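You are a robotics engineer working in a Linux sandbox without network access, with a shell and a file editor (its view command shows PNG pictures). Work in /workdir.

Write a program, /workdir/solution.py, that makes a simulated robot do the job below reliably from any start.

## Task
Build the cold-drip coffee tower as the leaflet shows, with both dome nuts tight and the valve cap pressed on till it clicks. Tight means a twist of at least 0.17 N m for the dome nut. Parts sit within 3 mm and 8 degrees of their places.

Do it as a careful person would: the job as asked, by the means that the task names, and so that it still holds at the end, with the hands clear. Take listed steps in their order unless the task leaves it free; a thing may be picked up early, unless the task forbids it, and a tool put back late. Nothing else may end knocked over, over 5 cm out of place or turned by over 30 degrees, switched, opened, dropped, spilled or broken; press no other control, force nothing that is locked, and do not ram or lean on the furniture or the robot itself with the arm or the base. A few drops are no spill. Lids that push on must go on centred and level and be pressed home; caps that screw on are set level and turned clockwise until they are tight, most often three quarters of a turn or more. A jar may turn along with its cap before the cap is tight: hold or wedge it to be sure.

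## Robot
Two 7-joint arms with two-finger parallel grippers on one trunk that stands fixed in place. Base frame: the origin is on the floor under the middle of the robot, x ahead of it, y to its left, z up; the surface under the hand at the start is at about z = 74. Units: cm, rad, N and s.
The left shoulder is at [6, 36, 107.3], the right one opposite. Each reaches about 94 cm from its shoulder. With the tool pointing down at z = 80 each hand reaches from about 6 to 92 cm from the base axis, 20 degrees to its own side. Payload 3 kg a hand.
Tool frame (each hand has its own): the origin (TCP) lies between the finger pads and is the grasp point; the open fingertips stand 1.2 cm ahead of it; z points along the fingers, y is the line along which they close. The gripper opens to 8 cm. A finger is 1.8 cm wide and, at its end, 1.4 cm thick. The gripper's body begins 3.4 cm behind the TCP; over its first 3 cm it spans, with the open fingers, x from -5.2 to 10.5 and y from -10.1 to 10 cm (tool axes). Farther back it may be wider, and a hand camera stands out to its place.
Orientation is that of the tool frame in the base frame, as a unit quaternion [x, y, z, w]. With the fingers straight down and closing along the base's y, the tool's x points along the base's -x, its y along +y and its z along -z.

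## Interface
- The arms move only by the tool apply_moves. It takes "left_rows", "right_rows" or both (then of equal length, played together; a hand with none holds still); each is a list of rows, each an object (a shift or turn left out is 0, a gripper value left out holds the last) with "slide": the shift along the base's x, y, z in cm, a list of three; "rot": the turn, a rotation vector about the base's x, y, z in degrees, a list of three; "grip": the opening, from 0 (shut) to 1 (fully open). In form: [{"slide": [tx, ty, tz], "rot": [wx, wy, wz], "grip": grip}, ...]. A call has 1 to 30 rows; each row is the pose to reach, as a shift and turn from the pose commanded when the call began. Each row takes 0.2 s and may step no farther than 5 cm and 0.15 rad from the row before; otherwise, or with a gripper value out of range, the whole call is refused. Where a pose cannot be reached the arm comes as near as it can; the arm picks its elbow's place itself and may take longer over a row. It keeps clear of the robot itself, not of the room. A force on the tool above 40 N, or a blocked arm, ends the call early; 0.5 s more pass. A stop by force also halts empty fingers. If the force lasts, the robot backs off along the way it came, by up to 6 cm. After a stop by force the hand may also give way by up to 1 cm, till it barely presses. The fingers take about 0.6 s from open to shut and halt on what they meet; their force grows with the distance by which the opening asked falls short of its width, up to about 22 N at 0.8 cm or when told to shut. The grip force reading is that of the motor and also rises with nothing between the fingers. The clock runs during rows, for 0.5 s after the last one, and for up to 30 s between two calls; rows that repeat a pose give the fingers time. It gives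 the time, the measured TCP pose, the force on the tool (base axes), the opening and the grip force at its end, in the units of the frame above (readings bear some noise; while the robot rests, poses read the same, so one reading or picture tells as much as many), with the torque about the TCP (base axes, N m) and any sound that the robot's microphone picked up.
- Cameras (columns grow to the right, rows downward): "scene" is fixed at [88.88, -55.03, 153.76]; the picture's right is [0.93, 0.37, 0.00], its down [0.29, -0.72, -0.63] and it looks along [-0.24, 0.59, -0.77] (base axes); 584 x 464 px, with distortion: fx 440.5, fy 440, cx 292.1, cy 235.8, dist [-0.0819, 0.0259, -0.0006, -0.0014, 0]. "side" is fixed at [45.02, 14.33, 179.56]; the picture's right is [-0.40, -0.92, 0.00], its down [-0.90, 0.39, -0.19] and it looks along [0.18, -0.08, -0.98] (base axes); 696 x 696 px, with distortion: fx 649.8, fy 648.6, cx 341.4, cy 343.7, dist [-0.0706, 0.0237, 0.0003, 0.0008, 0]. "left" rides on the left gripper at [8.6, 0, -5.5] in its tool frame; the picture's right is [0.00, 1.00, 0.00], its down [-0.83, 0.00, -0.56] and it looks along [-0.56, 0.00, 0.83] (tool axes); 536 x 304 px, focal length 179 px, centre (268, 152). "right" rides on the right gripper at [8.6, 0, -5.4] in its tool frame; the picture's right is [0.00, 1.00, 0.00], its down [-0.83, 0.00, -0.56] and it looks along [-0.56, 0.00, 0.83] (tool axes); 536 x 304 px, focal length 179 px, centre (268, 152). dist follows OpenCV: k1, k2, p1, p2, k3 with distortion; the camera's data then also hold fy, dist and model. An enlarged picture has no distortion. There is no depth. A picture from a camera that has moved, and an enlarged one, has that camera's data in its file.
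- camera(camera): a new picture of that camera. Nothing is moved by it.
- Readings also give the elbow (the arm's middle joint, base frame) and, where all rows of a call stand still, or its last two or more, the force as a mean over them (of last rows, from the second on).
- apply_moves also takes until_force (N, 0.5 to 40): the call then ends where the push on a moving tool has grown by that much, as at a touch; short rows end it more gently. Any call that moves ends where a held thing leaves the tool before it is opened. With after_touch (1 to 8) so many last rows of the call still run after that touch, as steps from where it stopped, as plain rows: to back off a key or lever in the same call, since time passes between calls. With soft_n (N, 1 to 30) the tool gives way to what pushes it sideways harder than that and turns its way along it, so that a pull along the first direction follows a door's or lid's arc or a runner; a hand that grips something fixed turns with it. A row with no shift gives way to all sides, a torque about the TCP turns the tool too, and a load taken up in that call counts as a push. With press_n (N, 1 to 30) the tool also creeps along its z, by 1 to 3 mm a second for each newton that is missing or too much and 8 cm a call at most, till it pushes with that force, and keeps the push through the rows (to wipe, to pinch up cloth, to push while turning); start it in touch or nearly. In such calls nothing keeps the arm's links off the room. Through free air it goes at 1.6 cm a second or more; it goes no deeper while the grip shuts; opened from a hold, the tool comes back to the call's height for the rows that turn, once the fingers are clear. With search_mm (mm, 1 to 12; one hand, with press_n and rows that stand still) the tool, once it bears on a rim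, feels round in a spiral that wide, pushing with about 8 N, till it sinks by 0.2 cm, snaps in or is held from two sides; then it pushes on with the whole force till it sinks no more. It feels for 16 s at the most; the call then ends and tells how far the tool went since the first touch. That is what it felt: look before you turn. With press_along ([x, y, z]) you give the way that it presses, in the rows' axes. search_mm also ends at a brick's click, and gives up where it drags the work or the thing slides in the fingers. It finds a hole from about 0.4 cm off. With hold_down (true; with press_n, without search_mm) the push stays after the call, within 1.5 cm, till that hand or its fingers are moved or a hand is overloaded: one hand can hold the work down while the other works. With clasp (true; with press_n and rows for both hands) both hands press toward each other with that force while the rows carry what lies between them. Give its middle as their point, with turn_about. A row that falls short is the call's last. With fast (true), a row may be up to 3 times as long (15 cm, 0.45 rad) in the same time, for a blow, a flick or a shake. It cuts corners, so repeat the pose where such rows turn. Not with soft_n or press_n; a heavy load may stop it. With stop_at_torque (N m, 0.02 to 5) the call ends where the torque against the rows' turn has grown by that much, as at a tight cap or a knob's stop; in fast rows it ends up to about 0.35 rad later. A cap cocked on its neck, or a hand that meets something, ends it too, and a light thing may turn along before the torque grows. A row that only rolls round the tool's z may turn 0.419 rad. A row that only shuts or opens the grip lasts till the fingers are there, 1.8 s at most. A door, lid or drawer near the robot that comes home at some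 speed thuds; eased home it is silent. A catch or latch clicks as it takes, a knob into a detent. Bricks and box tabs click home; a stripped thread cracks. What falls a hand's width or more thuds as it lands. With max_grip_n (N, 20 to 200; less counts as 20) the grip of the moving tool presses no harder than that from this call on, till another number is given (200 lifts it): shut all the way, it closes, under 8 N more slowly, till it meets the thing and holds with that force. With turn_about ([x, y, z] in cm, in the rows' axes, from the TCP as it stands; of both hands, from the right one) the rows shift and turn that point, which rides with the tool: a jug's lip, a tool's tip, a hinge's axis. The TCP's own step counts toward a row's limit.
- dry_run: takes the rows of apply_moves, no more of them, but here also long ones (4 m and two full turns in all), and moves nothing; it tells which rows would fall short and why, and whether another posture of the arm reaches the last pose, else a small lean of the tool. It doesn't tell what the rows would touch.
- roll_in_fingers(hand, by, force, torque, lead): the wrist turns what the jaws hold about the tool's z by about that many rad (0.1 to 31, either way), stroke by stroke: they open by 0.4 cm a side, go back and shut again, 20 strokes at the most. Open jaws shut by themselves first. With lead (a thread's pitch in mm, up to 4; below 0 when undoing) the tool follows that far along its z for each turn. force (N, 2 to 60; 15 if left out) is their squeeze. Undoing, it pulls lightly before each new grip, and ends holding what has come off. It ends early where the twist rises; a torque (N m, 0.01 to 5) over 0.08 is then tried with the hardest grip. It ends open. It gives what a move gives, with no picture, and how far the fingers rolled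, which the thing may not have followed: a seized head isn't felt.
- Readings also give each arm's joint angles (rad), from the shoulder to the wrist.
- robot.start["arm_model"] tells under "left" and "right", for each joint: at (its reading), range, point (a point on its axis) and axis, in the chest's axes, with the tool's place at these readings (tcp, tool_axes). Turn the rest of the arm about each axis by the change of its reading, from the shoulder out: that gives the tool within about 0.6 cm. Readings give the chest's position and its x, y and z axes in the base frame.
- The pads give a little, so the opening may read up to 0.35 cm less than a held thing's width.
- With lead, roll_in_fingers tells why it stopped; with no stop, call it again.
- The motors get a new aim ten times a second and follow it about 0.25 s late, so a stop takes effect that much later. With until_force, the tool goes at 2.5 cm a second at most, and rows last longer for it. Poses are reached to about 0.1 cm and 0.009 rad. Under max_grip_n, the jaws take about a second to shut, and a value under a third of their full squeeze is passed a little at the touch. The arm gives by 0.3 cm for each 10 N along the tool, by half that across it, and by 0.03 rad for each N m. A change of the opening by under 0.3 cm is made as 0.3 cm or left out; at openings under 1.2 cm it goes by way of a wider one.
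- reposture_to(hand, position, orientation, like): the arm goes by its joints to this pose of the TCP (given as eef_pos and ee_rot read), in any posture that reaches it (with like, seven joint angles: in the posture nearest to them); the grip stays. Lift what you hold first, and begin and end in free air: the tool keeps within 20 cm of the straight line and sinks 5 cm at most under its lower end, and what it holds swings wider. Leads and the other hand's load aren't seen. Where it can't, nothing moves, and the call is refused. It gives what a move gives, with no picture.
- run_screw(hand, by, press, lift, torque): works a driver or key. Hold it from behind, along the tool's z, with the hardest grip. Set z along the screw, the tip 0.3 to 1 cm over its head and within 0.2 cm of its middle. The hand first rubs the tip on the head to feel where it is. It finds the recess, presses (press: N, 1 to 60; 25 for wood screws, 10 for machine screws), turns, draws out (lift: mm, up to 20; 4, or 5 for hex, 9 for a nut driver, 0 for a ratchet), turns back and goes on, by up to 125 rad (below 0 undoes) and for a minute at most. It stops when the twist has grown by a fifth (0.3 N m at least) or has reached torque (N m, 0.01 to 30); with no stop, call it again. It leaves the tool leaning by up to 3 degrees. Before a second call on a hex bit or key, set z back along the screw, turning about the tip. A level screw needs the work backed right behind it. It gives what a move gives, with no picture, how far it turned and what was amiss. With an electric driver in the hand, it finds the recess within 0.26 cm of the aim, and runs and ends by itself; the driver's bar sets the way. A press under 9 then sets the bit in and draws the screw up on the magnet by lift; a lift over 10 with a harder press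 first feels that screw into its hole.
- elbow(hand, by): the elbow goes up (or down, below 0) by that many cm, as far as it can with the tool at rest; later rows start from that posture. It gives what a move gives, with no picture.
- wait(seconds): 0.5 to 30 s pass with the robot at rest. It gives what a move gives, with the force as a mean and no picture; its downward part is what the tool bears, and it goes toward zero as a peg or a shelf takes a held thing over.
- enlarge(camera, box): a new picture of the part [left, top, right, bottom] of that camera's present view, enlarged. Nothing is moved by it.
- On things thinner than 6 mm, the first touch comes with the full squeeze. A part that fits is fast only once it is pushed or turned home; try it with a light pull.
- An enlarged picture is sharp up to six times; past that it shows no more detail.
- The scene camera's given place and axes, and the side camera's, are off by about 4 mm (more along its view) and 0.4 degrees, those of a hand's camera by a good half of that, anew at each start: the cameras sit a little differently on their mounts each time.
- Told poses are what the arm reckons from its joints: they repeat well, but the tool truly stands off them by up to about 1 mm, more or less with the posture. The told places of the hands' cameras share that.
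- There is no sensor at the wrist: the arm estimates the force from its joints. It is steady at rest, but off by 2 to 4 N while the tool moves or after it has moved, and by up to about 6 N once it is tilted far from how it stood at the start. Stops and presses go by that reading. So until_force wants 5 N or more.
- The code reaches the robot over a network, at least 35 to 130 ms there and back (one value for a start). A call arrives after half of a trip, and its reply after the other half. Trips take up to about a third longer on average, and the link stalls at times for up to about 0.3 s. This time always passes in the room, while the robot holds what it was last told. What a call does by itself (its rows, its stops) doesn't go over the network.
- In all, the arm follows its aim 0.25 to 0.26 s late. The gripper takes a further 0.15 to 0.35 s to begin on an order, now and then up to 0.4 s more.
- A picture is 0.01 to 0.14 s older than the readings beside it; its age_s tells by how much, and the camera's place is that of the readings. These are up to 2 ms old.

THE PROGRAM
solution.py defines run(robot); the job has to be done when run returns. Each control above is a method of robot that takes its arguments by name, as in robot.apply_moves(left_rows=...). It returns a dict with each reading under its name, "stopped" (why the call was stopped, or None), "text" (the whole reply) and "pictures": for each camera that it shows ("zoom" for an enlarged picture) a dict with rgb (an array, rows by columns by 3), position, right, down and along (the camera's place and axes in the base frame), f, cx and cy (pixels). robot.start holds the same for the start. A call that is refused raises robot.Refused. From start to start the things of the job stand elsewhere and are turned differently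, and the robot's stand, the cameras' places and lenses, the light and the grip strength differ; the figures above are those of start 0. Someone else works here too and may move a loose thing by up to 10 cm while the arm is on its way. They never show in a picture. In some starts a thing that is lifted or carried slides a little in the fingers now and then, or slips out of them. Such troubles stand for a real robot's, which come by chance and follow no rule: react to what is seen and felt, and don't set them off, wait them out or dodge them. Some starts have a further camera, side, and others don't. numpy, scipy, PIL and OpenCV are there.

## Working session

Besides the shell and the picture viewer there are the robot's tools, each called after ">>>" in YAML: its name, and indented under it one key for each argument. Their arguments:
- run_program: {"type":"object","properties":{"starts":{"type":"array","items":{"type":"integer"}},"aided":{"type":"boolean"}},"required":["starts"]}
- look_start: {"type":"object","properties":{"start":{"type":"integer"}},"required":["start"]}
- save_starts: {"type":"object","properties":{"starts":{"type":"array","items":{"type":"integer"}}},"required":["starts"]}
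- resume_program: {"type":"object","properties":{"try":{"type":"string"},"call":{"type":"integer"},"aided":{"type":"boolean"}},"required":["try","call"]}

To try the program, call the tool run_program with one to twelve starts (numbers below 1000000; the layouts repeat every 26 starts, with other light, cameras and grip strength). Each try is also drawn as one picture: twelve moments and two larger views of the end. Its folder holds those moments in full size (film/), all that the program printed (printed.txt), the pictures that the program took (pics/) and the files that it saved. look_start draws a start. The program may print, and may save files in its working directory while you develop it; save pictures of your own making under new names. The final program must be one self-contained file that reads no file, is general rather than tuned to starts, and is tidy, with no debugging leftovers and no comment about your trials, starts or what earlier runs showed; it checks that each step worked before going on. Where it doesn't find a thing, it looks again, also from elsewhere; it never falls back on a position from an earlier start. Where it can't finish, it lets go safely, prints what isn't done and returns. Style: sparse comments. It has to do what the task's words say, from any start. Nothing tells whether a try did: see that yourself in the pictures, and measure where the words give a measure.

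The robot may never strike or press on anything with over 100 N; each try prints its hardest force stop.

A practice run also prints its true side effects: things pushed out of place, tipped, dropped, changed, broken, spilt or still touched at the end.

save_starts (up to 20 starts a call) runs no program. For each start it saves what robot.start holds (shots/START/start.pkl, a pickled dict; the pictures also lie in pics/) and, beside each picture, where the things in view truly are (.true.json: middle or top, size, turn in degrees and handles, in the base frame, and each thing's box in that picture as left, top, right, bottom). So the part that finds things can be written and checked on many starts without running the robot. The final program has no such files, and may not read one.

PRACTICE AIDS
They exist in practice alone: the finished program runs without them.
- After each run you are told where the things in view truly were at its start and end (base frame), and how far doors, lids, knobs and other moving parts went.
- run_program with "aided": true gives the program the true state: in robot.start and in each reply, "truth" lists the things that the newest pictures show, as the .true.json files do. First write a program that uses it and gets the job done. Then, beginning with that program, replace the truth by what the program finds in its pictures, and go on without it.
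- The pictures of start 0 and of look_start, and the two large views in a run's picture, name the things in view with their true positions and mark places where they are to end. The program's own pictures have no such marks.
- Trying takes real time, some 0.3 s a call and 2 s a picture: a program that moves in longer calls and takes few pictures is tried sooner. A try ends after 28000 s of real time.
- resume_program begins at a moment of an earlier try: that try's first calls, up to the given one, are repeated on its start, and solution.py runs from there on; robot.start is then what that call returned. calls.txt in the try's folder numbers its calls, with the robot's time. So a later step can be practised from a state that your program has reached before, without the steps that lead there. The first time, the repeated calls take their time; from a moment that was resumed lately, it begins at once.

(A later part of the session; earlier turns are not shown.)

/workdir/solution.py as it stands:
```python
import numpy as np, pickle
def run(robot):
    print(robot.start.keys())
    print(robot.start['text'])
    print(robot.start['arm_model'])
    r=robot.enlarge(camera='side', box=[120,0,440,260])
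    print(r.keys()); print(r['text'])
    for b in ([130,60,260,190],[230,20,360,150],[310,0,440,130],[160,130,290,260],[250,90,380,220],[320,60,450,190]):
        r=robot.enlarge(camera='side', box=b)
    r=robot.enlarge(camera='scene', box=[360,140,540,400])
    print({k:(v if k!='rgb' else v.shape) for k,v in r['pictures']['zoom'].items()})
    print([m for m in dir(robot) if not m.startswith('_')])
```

View /workdir/runs/002_start0/pics/002_zoom.png

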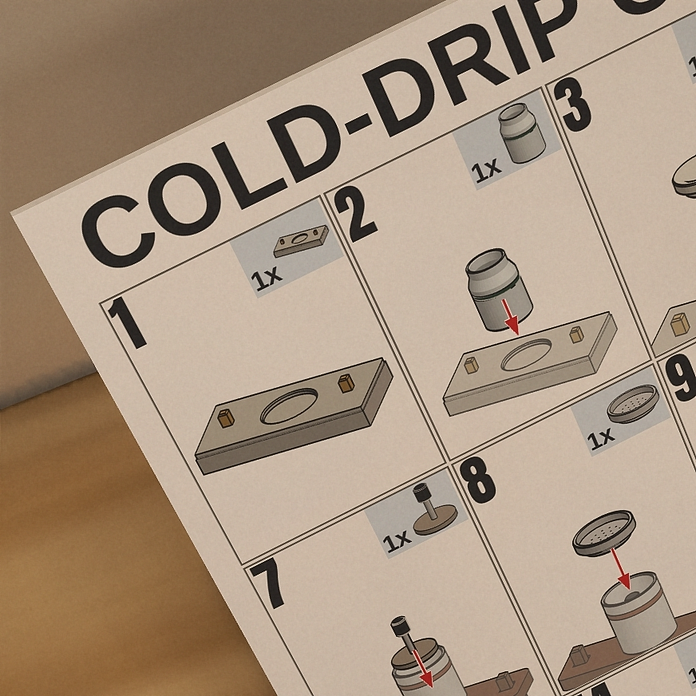

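View /workdir/runs/002_start0/pics/003_zoom.png

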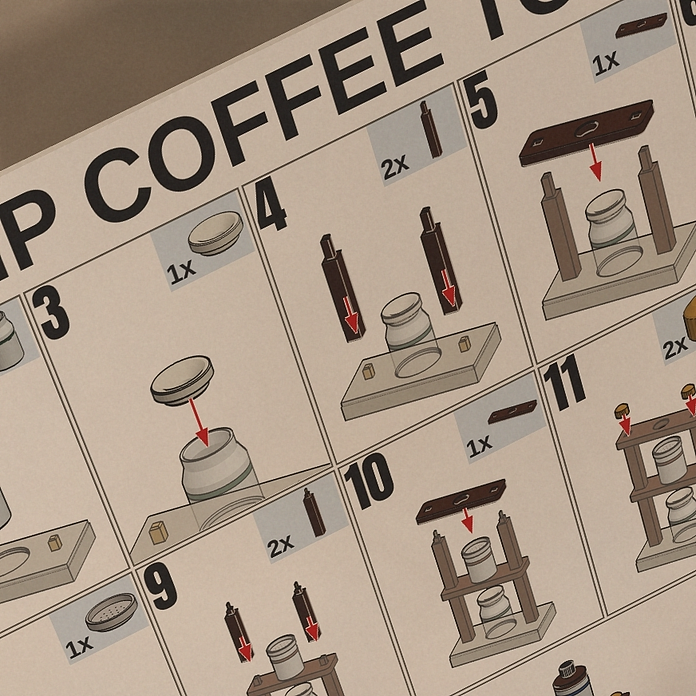

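View /workdir/runs/002_start0/pics/005_zoom.png

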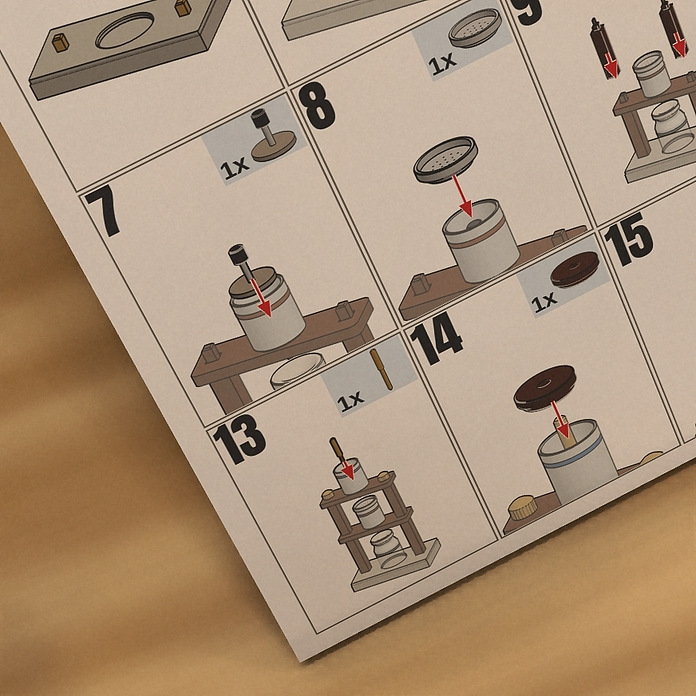

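View /workdir/runs/002_start0/pics/007_zoom.png

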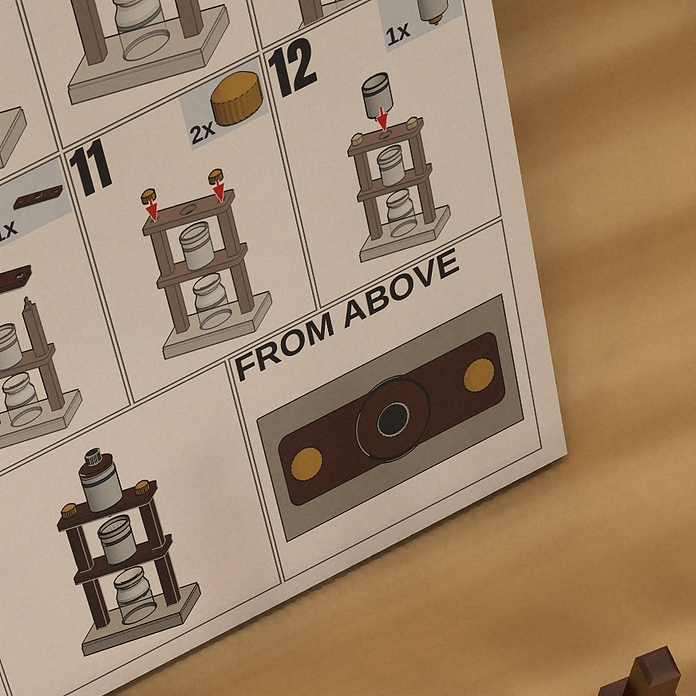

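View /workdir/runs/002_start0/film.png

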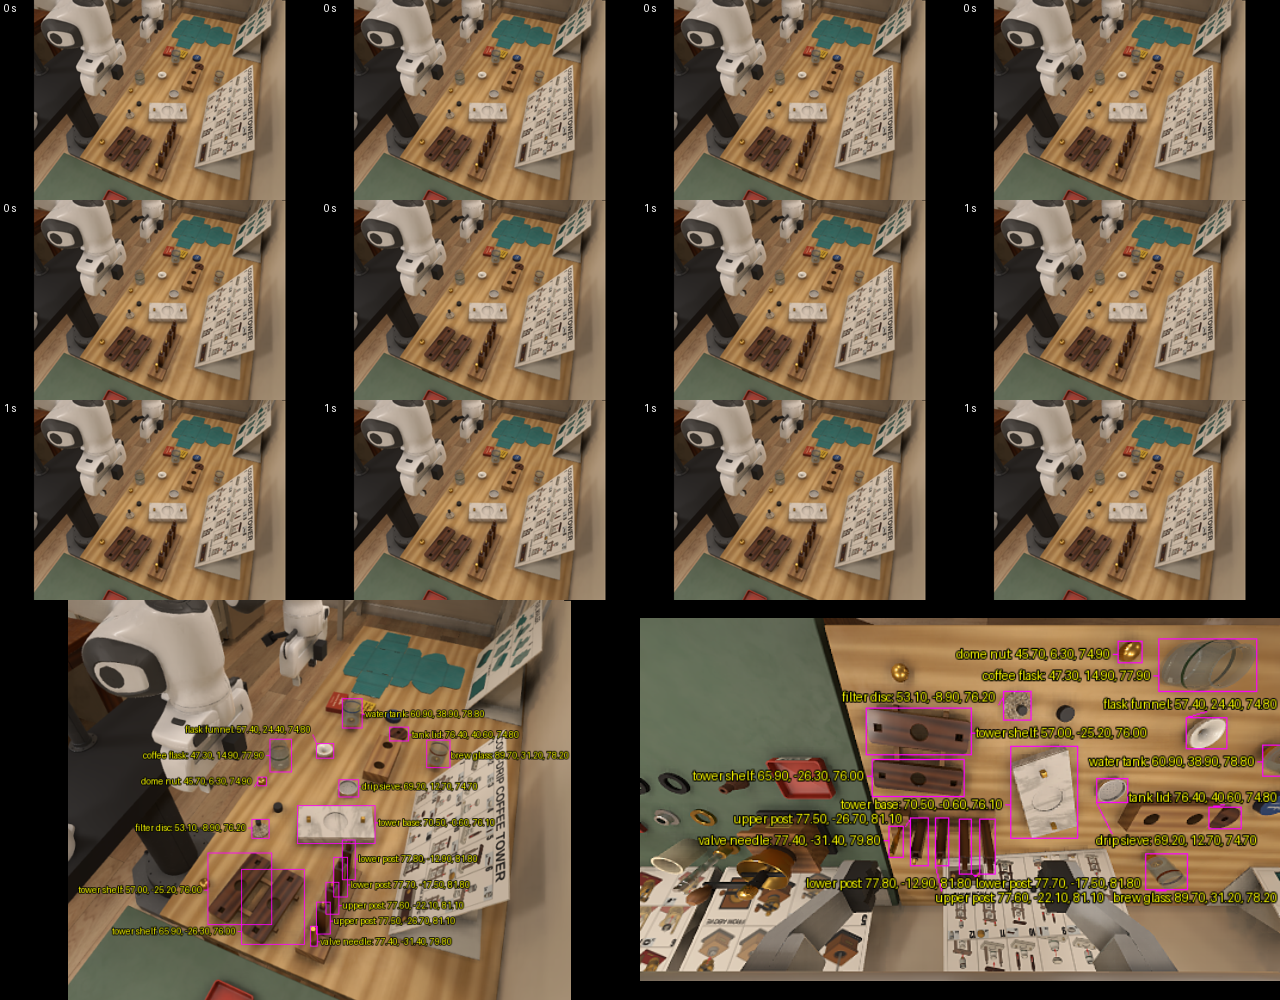

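```bash
cd /workdir; ls shots/1 shots/1/pics; python3 - <<'EOF'
import json,pickle,numpy as np,cv2
for s in range(20):
    seen={}
    for c in ['scene','side','left','right']:
        try: d=json.load(open(f'shots/{s}/pics/000_{c}.true.json'))
        except Exception as e: print('no',c); continue
        for t in d['things']:
            seen[(t['name'],tuple(t['centre']))]=t
    st=pickle.load(open(f'shots/{s}/start.pkl','rb'))
    print('start',s,len(seen), list(st['pictures']), st['left_eef_pos'],st['right_eef_pos'],st['chest position'], st['pictures']['scene']['position'],st['pictures'].get('side',{}).get('position'))
    print('   ', '; '.join(f"{t['name'].split()[-1] if 'post' not in t['name'] else t['name'][0]+'p'} {t['centre'][0]:.0f},{t['centre'][1]:.0f},{t['centre'][2]:.1f}"+(f" y{t['yaw']:.0f}" if t['name'] in('tower base','tower shelf','valve needle') else '')+(f" TILT{t['tilt']}" if t['tilt'] else '') for k,t in sorted(seen.items())))
EOF
```

```text
shots/1:
pics
start.pkl

shots/1/pics:
000_left.json
000_left.png
000_left.true.json
000_right.json
000_right.png
000_right.true.json
000_scene.json
000_scene.png
000_scene.true.json
000_side.json
000_side.png
000_side.true.json
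start 0 16 ['scene', 'right', 'left', 'side'] [52.95, 22.3, 102.27] [54.83, -18.34, 106.94] [0.0, -0.01, 107.3] [ 88.88 -55.03 153.76] [ 45.02  14.33 179.56]
    glass 90,31,78.2; flask 47,15,77.9; nut 46,6,74.9; sieve 69,13,74.7; disc 53,-9,76.2; funnel 57,24,74.8; lp 78,-18,81.8; lp 78,-13,81.8; lid 76,41,74.8; base 70,-1,76.1 y21; shelf 57,-25,76.0 y-97; shelf 66,-26,76.0 y-97; up 78,-27,81.1; up 78,-22,81.1; needle 77,-31,79.8 y-91; tank 61,39,78.8
start 1 16 ['scene', 'right', 'left', 'side'] [61.65, 23.03, 101.96] [55.87, -25.87, 104.76] [-0.0, -0.02, 107.3] [  18.12 -101.32  156.53] [ 31.8    9.05 173.92]
    glass 86,17,76.9 TILT55; flask 59,7,77.9; nut 56,-6,74.9; sieve 69,12,74.7; disc 62,-2,76.2; funnel 50,-0,74.8; lp 85,-19,81.8; lp 85,-23,81.8; lid 59,25,74.8; base 77,-4,76.1 y-85; shelf 61,-16,74.6 y17; shelf 72,-33,75.9 y-79 TILT9; up 85,-33,81.1; up 85,-28,81.1; needle 86,-37,79.8 y-89; tank 69,27,78.8
start 2 16 ['scene', 'right', 'left', 'side'] [65.45, 23.33, 103.89] [56.3, -36.55, 105.47] [0.01, -0.01, 107.31] [ 89.74 -43.24 163.96] [ 12.32   9.76 209.34]
    glass 71,36,78.2; flask 59,22,77.9; nut 53,-13,74.9; sieve 50,26,74.7; disc 42,-13,76.2; funnel 57,9,74.8; lp 74,-24,81.8; lp 75,-20,81.8; lid 46,0,74.8; base 68,-3,76.1 y8; shelf 49,-28,76.0 y-76; shelf 60,-27,76.0 y-82; up 73,-33,81.1; up 74,-29,81.1; needle 72,-38,79.8 y-97; tank 44,16,78.8
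start 3 16 ['scene', 'right', 'left', 'side'] [48.81, 21.16, 106.07] [52.19, -29.22, 103.03] [-0.01, -0.0, 107.32] [ 80.64 -63.93 154.46] [ 32.46  -2.39 179.52]
    glass 69,-6,78.2; flask 55,14,77.9; nut 53,-16,74.9; sieve 56,28,74.7; disc 44,-22,76.2; funnel 46,18,74.8; lp 75,-29,81.8; lp 75,-25,81.8; lid 44,-6,74.8; base 57,-3,76.1 y-90; shelf 53,-32,76.0 y-77; shelf 62,-30,76.0 y-77; up 74,-38,81.1; up 74,-34,81.1; needle 74,-43,79.8 y-92; tank 78,-6,78.8
start 4 16 ['scene', 'right', 'left', 'side'] [51.15, 25.42, 107.56] [60.2, -33.8, 104.13] [-0.0, -0.0, 107.29] [ 92.74 -52.93 153.57] [ 40.4  -21.69 176.3 ]
    glass 80,28,78.2; flask 42,14,77.9; nut 45,-21,74.9; sieve 52,26,74.7; disc 50,-3,76.2; funnel 61,30,74.8; lp 73,-16,81.8; lp 73,-20,81.8; lid 52,8,74.8; base 64,-2,76.1 y-90; shelf 53,-24,76.0 y-95; shelf 62,-24,76.0 y-95; up 74,-25,81.1; up 74,-30,81.1; needle 75,-34,79.8 y-83; tank 74,2,78.8
start 5 16 ['scene', 'right', 'left', 'side'] [60.44, 19.09, 99.68] [60.19, -28.76, 104.15] [0.01, 0.0, 107.3] [  17.21 -128.03  194.17] [ 22.44  12.7  212.17]
    glass 57,25,78.2; flask 48,0,77.9; nut 56,-7,74.9; sieve 50,12,74.7; disc 50,-11,76.2; funnel 62,35,74.8; lp 74,-20,81.8; lp 74,-24,81.8; lid 48,20,74.8; base 65,-1,76.1 y-92; shelf 48,-37,75.6 y-98 TILT7; shelf 56,-30,76.0 y-95; up 75,-29,81.1; up 75,-34,81.1; needle 75,-38,79.8 y-88; tank 78,-2,78.8
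start 6 16 ['scene', 'right', 'left', 'side'] [64.11, 27.81, 109.0] [57.3, -32.88, 99.73] [0.01, 0.01, 107.31] [  1.5   91.53 152.96] [ 44.31  -0.74 180.94]
    glass 70,34,78.2; flask 58,29,77.9; nut 47,-1,74.9; sieve 66,14,74.7; disc 58,-14,76.2; funnel 49,26,74.8; lp 76,-18,81.8; lp 76,-23,81.8; lid 56,18,74.8; base 73,-3,76.1 y57; shelf 56,-30,76.0 y-94; shelf 65,-31,76.0 y-94; up 77,-27,81.1; up 77,-32,81.1; needle 78,-37,79.8 y-86; tank 88,18,76.9 TILT90
start 7 16 ['scene', 'right', 'left', 'side'] [49.78, 15.66, 107.67] [49.0, -31.91, 101.46] [0.0, 0.02, 107.29] [ 98.25 -74.52 148.67] [ 52.55 -38.53 180.75]
    glass 55,27,78.2; flask 69,28,77.9; nut 61,-0,74.9; sieve 49,17,74.7; disc 61,-12,76.2; funnel 66,17,74.8; lp 82,-23,81.8; lp 83,-28,81.8; lid 59,8,74.8; base 73,-4,76.1 y-88; shelf 59,-47,74.6 y85; shelf 68,-31,75.8 y-88 TILT8; up 83,-32,81.1; up 83,-37,81.1; needle 83,-42,79.8 y-87; tank 86,-1,78.8
start 8 16 ['scene', 'right', 'left', 'side'] [53.9, 17.67, 105.75] [34.85, -66.53, 99.68] [-0.01, -0.0, 107.29] [ 53.73 -98.71 154.78] [ 42.81 -32.44 191.56]
    glass 93,28,78.2; flask 63,13,77.9; nut 68,-40,74.9; sieve 69,25,74.7; disc 57,-0,76.2; funnel 66,5,74.8; lp 82,-25,81.8; lp 83,-29,81.8; lid 53,12,74.8; base 75,-10,76.1 y-11; shelf 54,-39,74.6 y89; shelf 71,-29,76.0 y-88; up 83,-34,81.1; up 83,-38,81.1; needle 84,-43,79.8 y-86; tank 78,4,78.8
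start 9 16 ['scene', 'right', 'left', 'side'] [62.54, 18.12, 102.24] [61.68, -32.5, 109.25] [-0.0, 0.0, 107.32] [ 26.16  62.08 141.62] [ 28.21   2.97 174.69]
    glass 88,20,78.2; flask 59,22,77.9; nut 58,-13,74.9; sieve 45,9,74.7; disc 50,27,76.2; funnel 51,-2,74.8; lp 74,-22,81.8; lp 75,-17,81.8; lid 44,18,74.8; base 62,2,76.1 y85; shelf 51,-26,76.0 y-92; shelf 60,-26,76.0 y-92; up 73,-31,81.1; up 73,-26,81.1; needle 72,-36,79.8 y-99; tank 76,-6,78.8
start 10 16 ['scene', 'right', 'left', 'side'] [49.87, 16.72, 107.27] [44.14, -30.56, 109.61] [-0.01, -0.0, 107.29] [ 44.08  96.45 163.09] [ 46.17 -18.17 184.62]
    glass 81,28,76.6 TILT90; flask 67,27,77.9; nut 48,4,74.9; sieve 48,-13,74.7; disc 55,-21,76.2; funnel 55,25,74.8; lp 75,-23,81.8; lp 75,-19,81.8; lid 56,15,74.8; base 63,-3,76.1 y22; shelf 54,-47,74.6 y-8; shelf 65,-31,76.0 y-90; up 75,-33,81.1; up 75,-28,81.1; needle 75,-37,79.8 y-90; tank 82,7,79.6
start 11 16 ['scene', 'right', 'left', 'side'] [43.98, 30.53, 99.61] [53.69, -19.55, 99.93] [-0.01, -0.01, 107.29] [ 23.1   71.32 197.79] [ 57.93 -44.72 214.07]
    glass 40,39,78.2; flask 60,38,77.9; nut 61,-26,74.9; sieve 79,40,74.7; disc 42,28,76.2; funnel 51,38,74.8; lp 75,-14,81.8; lp 75,-9,81.8; lid 57,29,74.8; base 64,6,76.1 y45; shelf 40,-32,74.6 y-119; shelf 53,-16,76.0 y-81; up 74,-23,81.1; up 74,-18,81.1; needle 73,-27,79.8 y-97; tank 77,25,78.8
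start 12 16 ['scene', 'right', 'left', 'side'] [61.09, 25.45, 102.5] [57.21, -16.08, 105.81] [0.01, 0.0, 107.3] [ 23.12 -70.4  138.67] [ 54.35 -10.13 183.71]
    glass 87,36,78.2; flask 62,37,77.9; nut 59,2,74.9; sieve 82,4,74.7; disc 58,22,76.2; funnel 51,30,74.8; lp 76,-13,81.8; lp 76,-17,81.8; lid 66,20,74.8; base 68,2,76.1 y-93; shelf 52,-33,74.6 y-34; shelf 66,-23,76.0 y-81; up 77,-22,81.1; up 78,-26,81.1; needle 78,-31,79.8 y-84; tank 89,21,76.8 TILT90
start 13 16 ['scene', 'right', 'left', 'side'] [60.64, 11.19, 109.11] [51.95, -36.82, 106.49] [-0.01, 0.0, 107.33] [ 34.59  59.47 137.02] [ 37.57  -9.73 178.83]
    glass 59,3,78.2; flask 48,8,77.9; nut 48,-48,74.9; sieve 80,-15,74.7; disc 46,-34,76.2; funnel 52,16,74.8; lp 78,-31,81.8; lp 79,-27,81.8; lid 66,20,74.8; base 60,-15,76.1 y-90; shelf 56,-42,75.8 y-94 TILT8; shelf 66,-37,76.0 y-93; up 77,-40,81.1; up 78,-36,81.1; needle 77,-45,79.8 y-95; tank 81,-3,78.8
start 14 16 ['scene', 'right', 'left', 'side'] [59.35, 26.59, 101.39] [60.38, -28.82, 103.71] [0.0, -0.01, 107.28] [101.88 -57.21 161.45] [ 41.17  -1.8  185.09]
    glass 81,4,78.2; flask 65,20,77.9; nut 50,-8,74.9; sieve 58,4,74.7; disc 60,11,76.2; funnel 53,27,74.8; lp 79,-19,81.8; lp 79,-24,81.8; lid 58,-14,74.8; base 69,-5,76.1 y-89; shelf 51,-42,74.6 y112; shelf 63,-38,75.9 y-85 TILT9; up 79,-28,81.1; up 79,-33,81.1; needle 80,-37,79.8 y-87; tank 49,16,78.8
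start 15 16 ['scene', 'right', 'left', 'side'] [64.29, 23.54, 99.29] [53.39, -33.17, 109.04] [-0.01, 0.01, 107.3] [ 91.5  -65.04 158.19] [ 29.5    5.07 178.79]
    glass 73,26,78.2; flask 60,12,77.9; nut 50,-18,74.9; sieve 78,-13,74.7; disc 61,-18,76.2; funnel 60,21,74.8; lp 74,-26,81.8; lp 74,-30,81.8; lid 50,23,74.8; base 47,-4,76.1 y-77; shelf 48,-50,74.6 y27; shelf 58,-32,75.9 y-5 TILT21; up 75,-35,81.1; up 75,-40,81.1; needle 75,-44,79.8 y-88; tank 66,-6,78.8
start 16 16 ['scene', 'right', 'left', 'side'] [52.12, 39.51, 105.85] [58.06, -16.75, 107.21] [-0.01, 0.01, 107.31] [ 96.79 -87.84 162.72] [ 40.32   6.05 180.03]
    glass 85,48,76.5 TILT90; flask 52,37,77.9; nut 58,0,74.9; sieve 78,7,74.7; disc 48,-0,76.2; funnel 63,36,74.8; lp 76,-3,81.8; lp 76,-7,81.8; lid 47,27,74.8; base 64,15,76.1 y90; shelf 51,-17,75.7 y-143 TILT24; shelf 64,-21,76.0 y-89; up 77,-12,81.1; up 77,-16,81.1; needle 78,-21,79.8 y-83; tank 54,10,78.8
start 17 16 ['scene', 'right', 'left', 'side'] [46.26, 28.3, 105.97] [55.03, -14.66, 106.07] [-0.01, -0.01, 107.31] [ 43.52  53.2  171.17] [ 85.17 -14.61 187.58]
    glass 59,25,78.2; flask 71,23,77.9; nut 52,-11,74.9; sieve 57,37,74.7; disc 64,7,76.2; funnel 68,38,74.8; lp 80,-11,81.8; lp 81,-16,81.8; lid 56,11,74.8; base 76,6,76.1 y-95; shelf 59,-34,74.6 y-100; shelf 66,-15,75.7 y-175 TILT17; up 82,-20,81.1; up 82,-25,81.1; needle 83,-30,79.8 y-83; tank 94,29,76.9 TILT90
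start 18 16 ['scene', 'right', 'left', 'side'] [48.14, 6.72, 103.08] [41.74, -32.66, 105.78] [0.01, -0.0, 107.3] [  -4.4  -131.94  175.11] [ 44.91 -21.58 179.24]
    glass 81,8,76.9 TILT54; flask 54,15,77.9; nut 53,6,74.9; sieve 83,-11,74.7; disc 48,-2,76.2; funnel 58,28,74.8; lp 81,-23,81.8; lp 81,-28,81.8; lid 57,-5,74.8; base 69,-9,76.1 y-89; shelf 53,-19,74.6 y-11; shelf 66,-35,76.0 y-87; up 81,-32,81.1; up 82,-37,81.1; needle 82,-42,79.8 y-87; tank 90,25,78.8
start 19 16 ['scene', 'right', 'left', 'side'] [52.54, 16.18, 100.77] [51.53, -36.84, 103.6] [0.0, 0.0, 107.3] [ 21.43  95.33 153.31] [ 47.19 -20.4  177.69]
    glass 62,22,76.5 TILT90; flask 55,26,77.9; nut 52,-23,74.9; sieve 53,4,74.7; disc 52,-16,76.2; funnel 62,-5,74.8; lp 85,-22,81.8; lp 86,-17,81.8; lid 85,0,74.8; base 74,-3,76.1 y-92; shelf 64,-28,76.0 y-59; shelf 72,-24,76.0 y-59; up 84,-31,81.1; up 85,-27,81.1; needle 84,-36,79.8 y-96; tank 54,14,78.8
```

```bash
cd /workdir; mkdir -p v; python3 - <<'EOF'
import pickle,numpy as np,cv2
for g in range(0,20,6):
    ims=[]
    for s in range(g,min(g+6,20)):
        st=pickle.load(open(f'shots/{s}/start.pkl','rb'))
        im=st['pictures']['scene']['rgb'][...,::-1].copy()
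        im=cv2.resize(im,(584,464))
        cv2.putText(im,str(s),(5,25),0,1,(0,255,255),2)
        ims.append(im)
    while len(ims)<6: ims.append(ims[0]*0)
    cv2.imwrite(f'v/sc{g}.png',np.vstack([np.hstack(ims[:3]),np.hstack(ims[3:])]))
EOF
```

```text
(no output)
```

View /workdir/v/sc0.png

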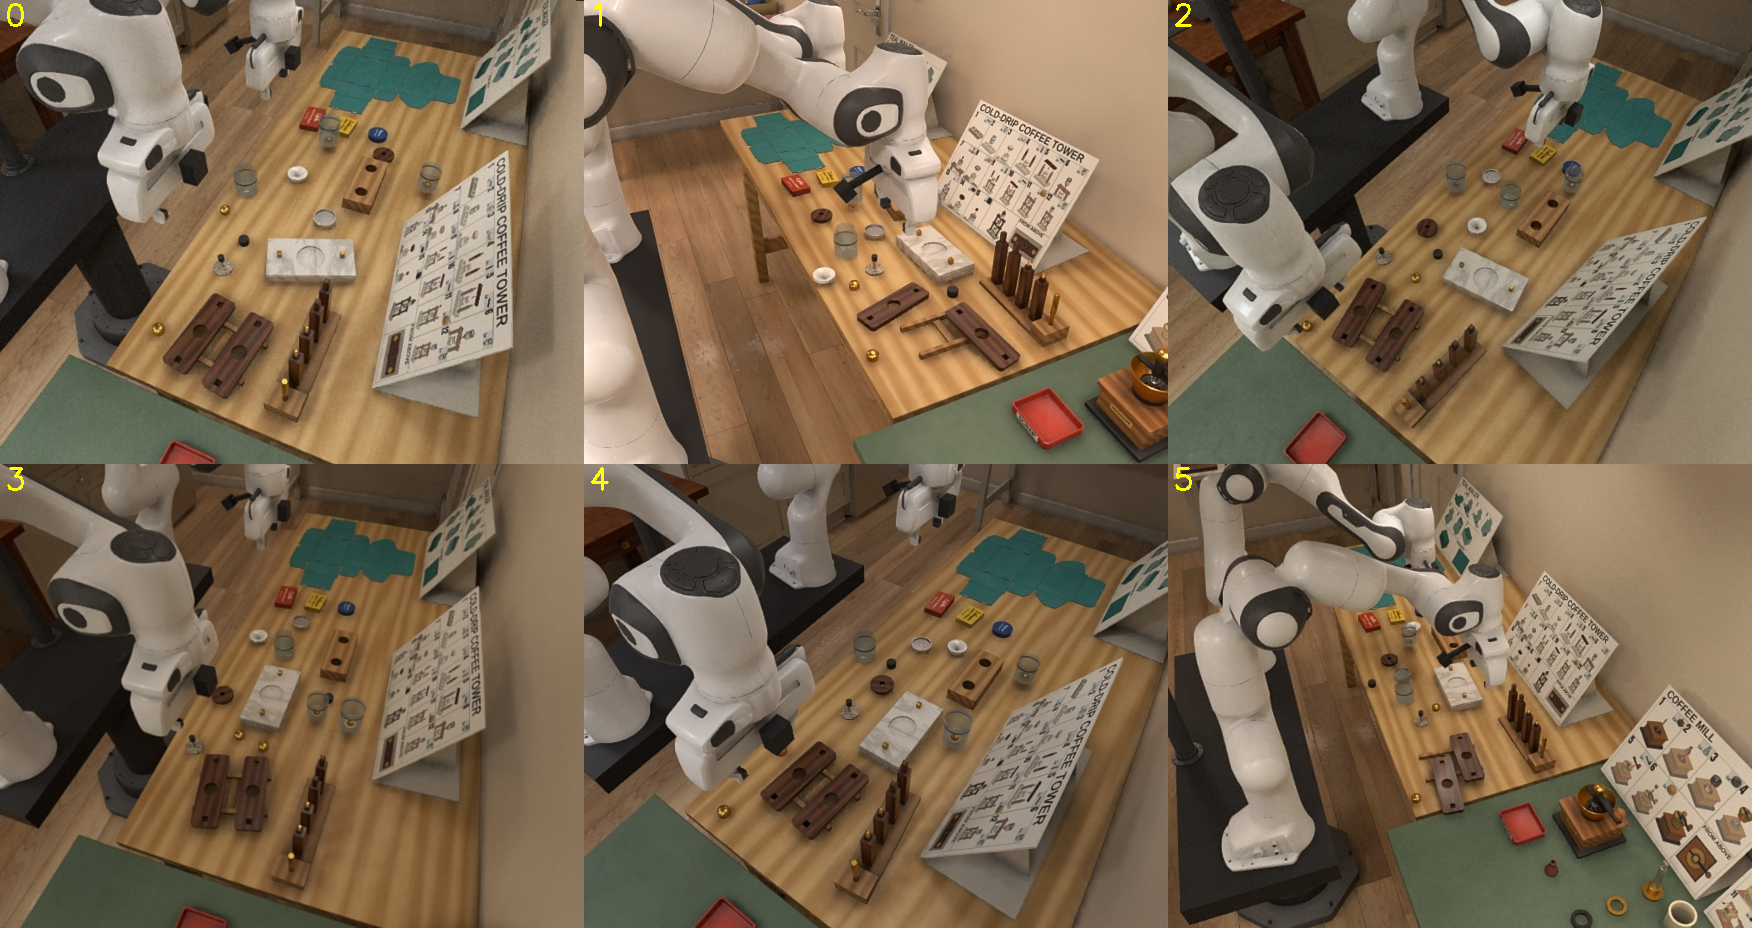

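View /workdir/v/sc6.png

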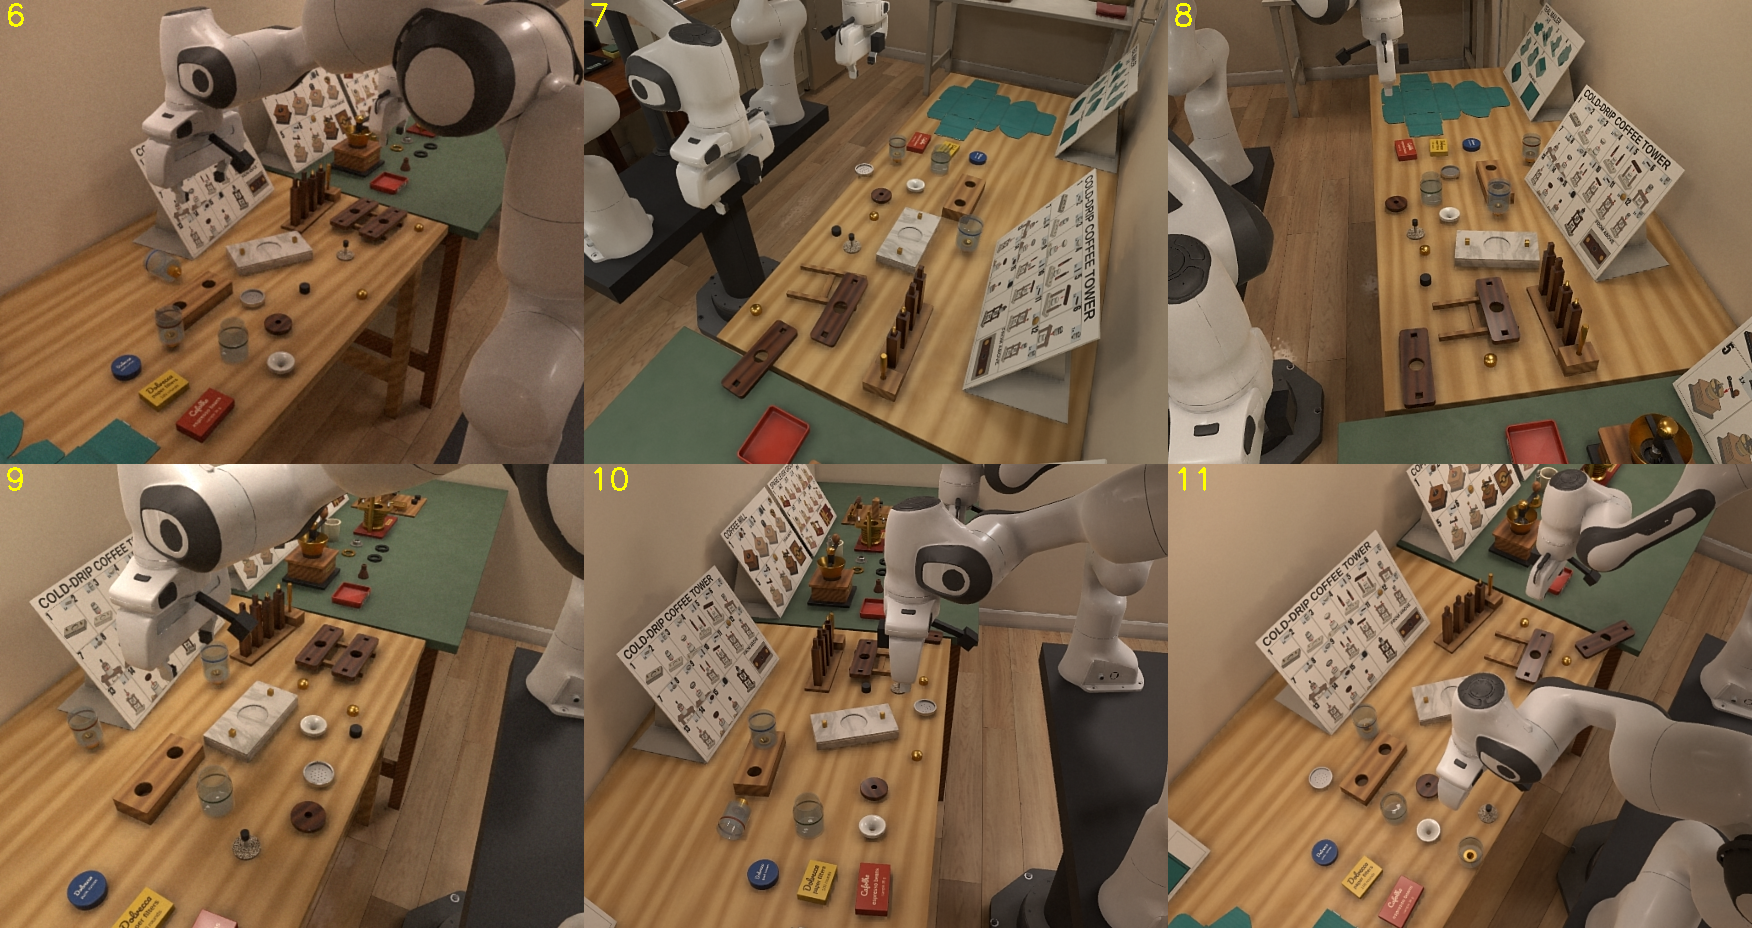

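View /workdir/v/sc12.png

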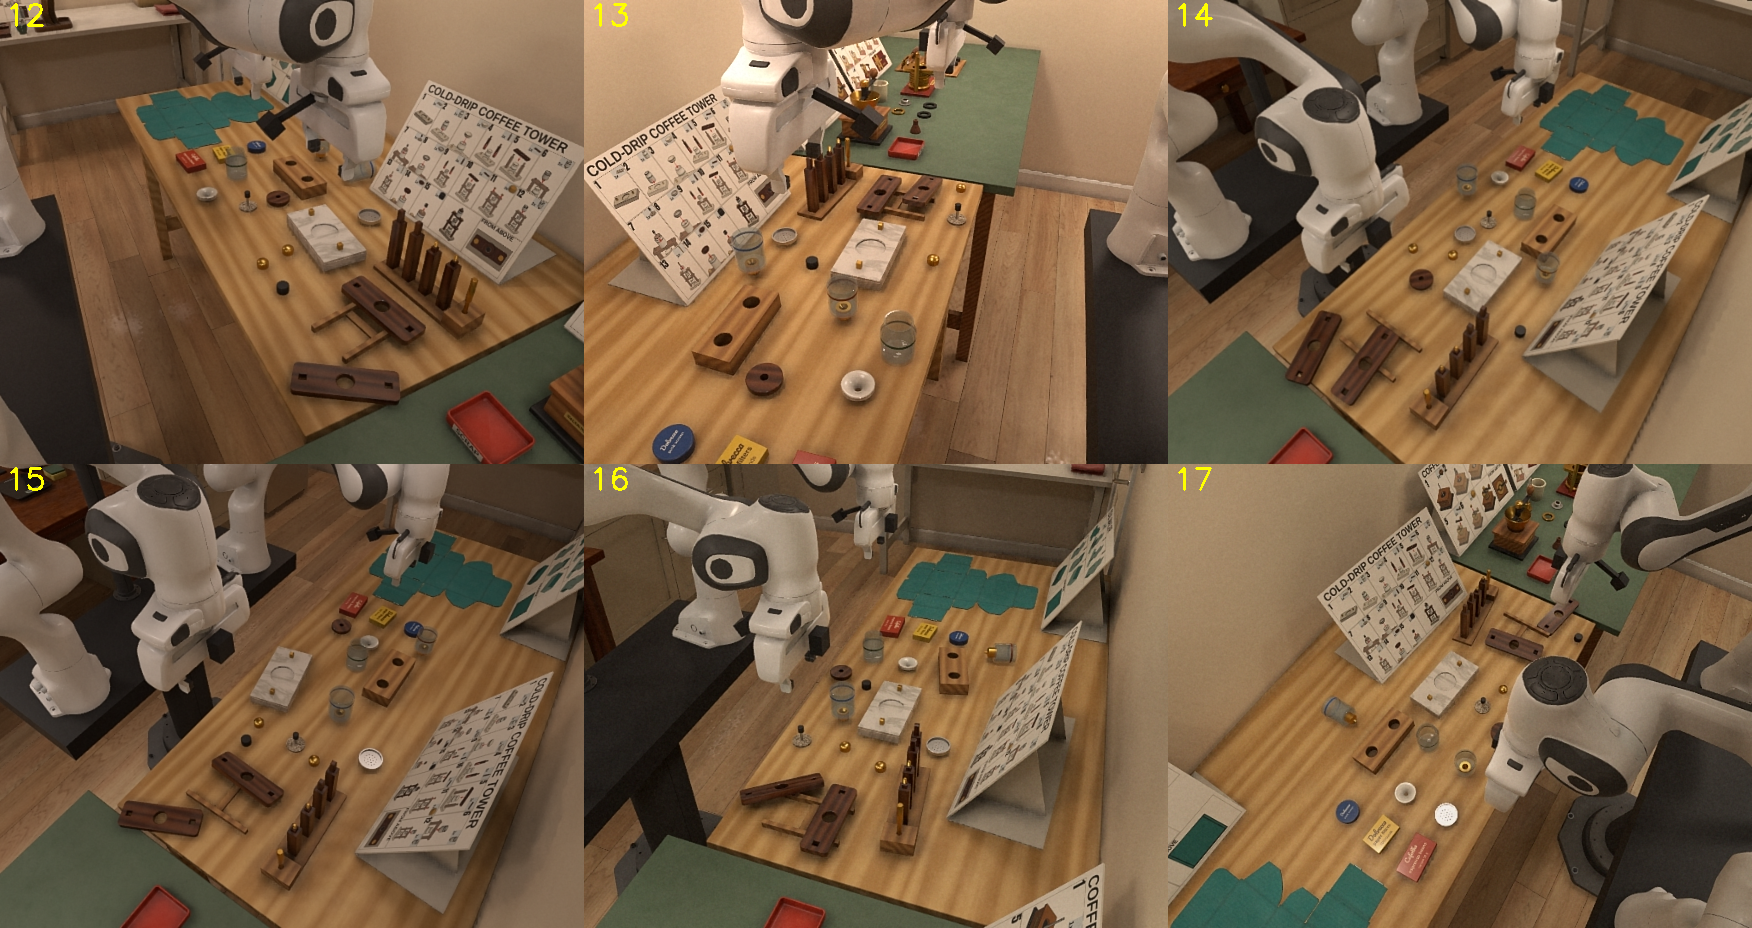

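```bash
cd /workdir; pip list 2>/dev/null | head -50; which gcc g++ cc; free -g; lscpu | head -20
mkdir -p dev; cat > dev/base0.py <<'EOF'
import numpy as np, time, pickle
from scipy.spatial.transform import Rotation as Rot
DOWN=np.diag([-1.,1,-1])
def rz(a): return Rot.from_euler('z',a,degrees=True).as_matrix()
def ry(a): return Rot.from_euler('y',a,degrees=True).as_matrix()
def rx(a): return Rot.from_euler('x',a,degrees=True).as_matrix()
CAM_P=np.array([8.6,0,-5.5]); CAM_A=np.array([-0.562,0,0.827])
class Bot:
    def __init__(s,robot):
        s.r=robot; s.st=dict(robot.start)
    def up(s,r):
        s.st.update({k:v for k,v in r.items()}); return r
    def pose(s,h): return np.array(s.st[h+'_eef_pos']),Rot.from_quat(s.st[h+'_ee_rot']).as_matrix()
    def move(s,h,p=None,R=None,grip=None,step=4.0,**kw):
        p0,R0=s.pose(h)
        p=p0 if p is None else np.array(p,float); R=R0 if R is None else R
        d=p-p0; w=Rot.from_matrix(R@R0.T).as_rotvec()
        n=max(1,int(np.ceil(max(np.linalg.norm(d)/step,np.linalg.norm(w)/0.14))))
        if n>30:
            s.move(h,p0+d/2,Rot.from_rotvec(w/2).as_matrix()@R0,grip,step,**kw); return s.move(h,p,R,grip,step,**kw)
        rows=[{'slide':list(map(float,d*(i+1)/n)),'rot':list(map(float,np.degrees(w)*(i+1)/n))} for i in range(n)]
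        if grip is not None:
            for r in rows: r['grip']=grip
        r=s.up(s.r.apply_moves(**{h+'_rows':rows},**kw))
        if r['stopped']: print('STOP',r['stopped'])
        return r
    def grip(s,h,g,**kw):
        return s.up(s.r.apply_moves(**{h+'_rows':[{'grip':g}]},**kw))
    def zoom(s,cam,pt,half):
        c=s.r.camera(camera=cam)['pictures'][cam]
        return s.zoomc(cam,c,pt,half)
    def zoomc(s,cam,c,pt,half):
        d=np.array(pt)-c['position']; z=d@c['along']
        u=c['cx']+c['f']*(d@c['right'])/z; v=c['cy']+c['f']*(d@c['down'])/z
        k=half*c['f']/z
        H,W=c['rgb'].shape[:2]
        return s.r.enlarge(camera=cam,box=[max(0,u-k),max(0,v-k),min(W,u+k),min(H,v+k)])['pictures']['zoom']
    def aim(s,h,pt,dist,yaw=0,pitch=0):
        R=rz(yaw)@ry(-pitch)@DOWN
        p=np.array(pt)-R@CAM_A*dist-R@CAM_P
        return s.move(h,p,R)
EOF
cat > dev/e1.py <<'EOF'
def run(robot):
    b=Bot(robot)
    t=time.time()
    r=b.move('left',[55,30,110],DOWN); print(r['text']); print(r.keys(), time.time()-t)
    b.move('right',[45,-45,110],DOWN)
    for pt,half in (([47.3,14.9,77.9],6),([57.4,24.4,74.8],4),([69.2,12.7,74.7],4),([60.9,38.9,78.8],7),([76.4,40.6,74.8],4),([89.7,31.2,78.2],6),([70.5,-0.6,76],10),([53.1,-8.9,76.2],4),([45.7,6.3,74.9],3)):
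        p0,_=b.pose('left')
        b.aim('left',pt,28)
        t=time.time()
        z=b.zoom('left',pt,half); print(z['rgb'].shape,z['f'],time.time()-t)
    b.move('left',[45,45,110],DOWN)
    for pt,half in (([57,-25.2,76],9),([77.7,-17.5,82],9),([77.5,-28,82],9),([77.5,-25,87],4)):
        b.aim('right',pt,32)
        z=b.zoom('right',pt,half)
    b.move('right',[40,-50,110],DOWN)
    c=robot.camera(camera='scene')['pictures']['scene']
    for pt,half in (([47.3,14.9,77.9],6),([57.4,24.4,74.8],6),([60.9,38.9,78.8],7),([89.7,31.2,78.2],6),([55,-5,76.2],6),([77.5,-25,83],9)):
        b.zoomc('scene',c,pt,half)
EOF
cat dev/base0.py dev/e1.py > solution.py
```

```text
               total        used        free      shared  buff/cache   available
Mem:               3           0           3           0           0           3
Swap:              0           0           0
which: no gcc in (/usr/local/sbin:/usr/local/bin:/usr/sbin:/usr/bin:/sbin:/bin)
which: no g++ in (/usr/local/sbin:/usr/local/bin:/usr/sbin:/usr/bin:/sbin:/bin)
which: no cc in (/usr/local/sbin:/usr/local/bin:/usr/sbin:/usr/bin:/sbin:/bin)
bash: lscpu: command not found
```

>>> run_program:
  starts: [0]

```text
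start 0: the program ran to its end; ended at 38 s after 50 calls; force stops 0; side effects: none; picture: runs/003_start0/film.png
truly, at the start (base frame, cm): tower base middle [70.5, -0.6, 76.1], turned 21.0 degrees; lower post middle [77.8, -12.9, 81.8], turned -91.0 degrees; upper post middle [77.6, -22.1, 81.1], turned -91.0 degrees; tower shelf middle [57.0, -25.2, 76.0], turned -97.0 degrees; lower post middle [77.7, -17.5, 81.8], turned -91.0 degrees; upper post middle [77.5, -26.7, 81.1], turned -91.0 degrees; tower shelf middle [65.9, -26.3, 76.0], turned -97.0 degrees; coffee flask middle [47.3, 14.9, 77.9], turned 23.0 degrees; flask funnel middle [57.4, 24.4, 74.8], turned 174.0 degrees; brew glass middle [89.7, 31.2, 78.2], turned 161.0 degrees; water tank middle [60.9, 38.9, 78.8], turned 109.0 degrees; filter disc middle [53.1, -8.9, 76.2], turned -58.0 degrees; drip sieve middle [69.2, 12.7, 74.7], turned 142.0 degrees; valve needle middle [77.4, -31.4, 79.8], turned -91.0 degrees; tank lid middle [76.4, 40.6, 74.8], turned 73.0 degrees; dome nut middle [45.7, 6.3, 74.9], turned -2.0 degrees
truly, at the end (base frame, cm): tower base middle [70.5, -0.6, 76.1], turned 21.0 degrees; lower post middle [77.8, -12.9, 81.8], turned -91.0 degrees; upper post middle [77.6, -22.1, 81.1], turned -91.0 degrees; tower shelf middle [57.0, -25.2, 76.0], turned -97.0 degrees; lower post middle [77.7, -17.5, 81.8], turned -91.0 degrees; upper post middle [77.5, -26.7, 81.1], turned -91.0 degrees; tower shelf middle [65.9, -26.3, 76.0], turned -97.0 degrees; coffee flask middle [47.3, 14.9, 77.9], turned 23.0 degrees; flask funnel middle [57.4, 24.4, 74.8], turned 174.0 degrees; brew glass middle [89.7, 31.2, 78.2], turned 161.0 degrees; water tank middle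 [60.9, 38.9, 78.8], turned 109.0 degrees; filter disc middle [53.1, -8.9, 76.2], turned -58.0 degrees; drip sieve middle [69.2, 12.7, 74.7], turned 142.0 degrees; valve needle middle [77.4, -31.4, 79.8], turned -91.0 degrees; tank lid middle [76.4, 40.6, 74.8], turned 73.0 degrees; dome nut middle [45.7, 6.3, 74.9], turned -2.0 degrees
clock: 1.2
left_eef_pos: [54.98, 29.97, 110.07]
left_ee_rot: [0.0, 1.0, -0.001, 0.0]
left_wrist_force: [-0.1, 0.1, -0.8]
left_torque: [-0.1, -0.09, -0.13]
left_gripper_width: 7.99
left_finger_force: 0.1
left_joint angles: [0.094, -0.183, 0.026, 2.201, 0.007, 1.124, 0.117]
left_elbow: [8.29, 35.6, 139.88]
right_eef_pos: [54.84, -18.34, 106.94]
right_ee_rot: [-0.001, 1.0, 0.0, 0.0]
right_wrist_force: [-0.4, -1.0, -0.5]
right_torque: [0.09, -0.01, 0.0]
right_gripper_width: 7.99
right_finger_force: 0.1
right_joint angles: [0.257, -0.08, 0.089, 2.168, 0.009, 1.052, 0.34]
right_elbow: [11.31, -33.89, 139.51]
left joints allow a turn about the tool's z of: [3.84, -1.92]
chest position: [0.0, -0.02, 107.3]
chest axes: [[1.0, 0.0, 0.0], [0.0, 1.0, 0.0001], [0.0, -0.0001, 1.0]]
dict_keys(['stopped', 'text', 'clock', 'left_eef_pos', 'left_ee_rot', 'left_wrist_force', 'left_torque', 'left_gripper_width', 'left_finger_force', 'left_joint angles', 'left_elbow', 'right_eef_pos', 'right_ee_rot', 'right_wrist_force', 'right_torque', 'right_gripper_width', 'right_finger_force', 'right_joint angles', 'right_elbow', "left joints allow a turn about the tool's z of", 'chest position', 'chest axes', 'pictures']) 0.3248865604400635
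(304, 536, 3) 708.0 0.753821849822998
(304, 536, 3) 1062.7 0.5376145839691162
(304, 536, 3) 1064.8 0.4817643165588379
(304, 536, 3) 607.8 0.723752498626709
(304, 536, 3) 1069.0 0.4675121307373047
(304, 536, 3) 708.0 0.6688768863677979
(304, 536, 3) 424.9 0.5765585899353027
(304, 536, 3) 1066.9 0.489469051361084
(304, 536, 3) 1419.7 0.6571173667907715
```

```bash
cd /workdir; ls runs; ls runs/*/pics | tail -70 | tr '\n' ' '
```

```text
002_start0
003_start0
000_scene.json 000_scene.png 000_side.json 000_side.png 005_left.json 005_left.png 006_zoom.json 006_zoom.png 008_left.json 008_left.png 009_zoom.json 009_zoom.png 011_left.json 011_left.png 012_zoom.json 012_zoom.png 015_left.json 015_left.png 016_zoom.json 016_zoom.png 018_left.json 018_left.png 019_zoom.json 019_zoom.png 021_left.json 021_left.png 023_zoom.json 023_zoom.png 025_left.json 025_left.png 026_zoom.json 026_zoom.png 028_left.json 028_left.png 029_zoom.json 029_zoom.png 032_left.json 032_left.png 033_zoom.json 033_zoom.png 037_right.json 037_right.png 038_zoom.json 038_zoom.png 040_right.json 040_right.png 041_zoom.json 041_zoom.png 043_right.json 043_right.png 044_zoom.json 044_zoom.png 046_right.json 046_right.png 047_zoom.json 047_zoom.png 050_scene.json 050_scene.png 051_zoom.json 051_zoom.png 052_zoom.json 052_zoom.png 053_zoom.json 053_zoom.png 054_zoom.json 054_zoom.png 055_zoom.json 055_zoom.png 056_zoom.json 056_zoom.png 
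```

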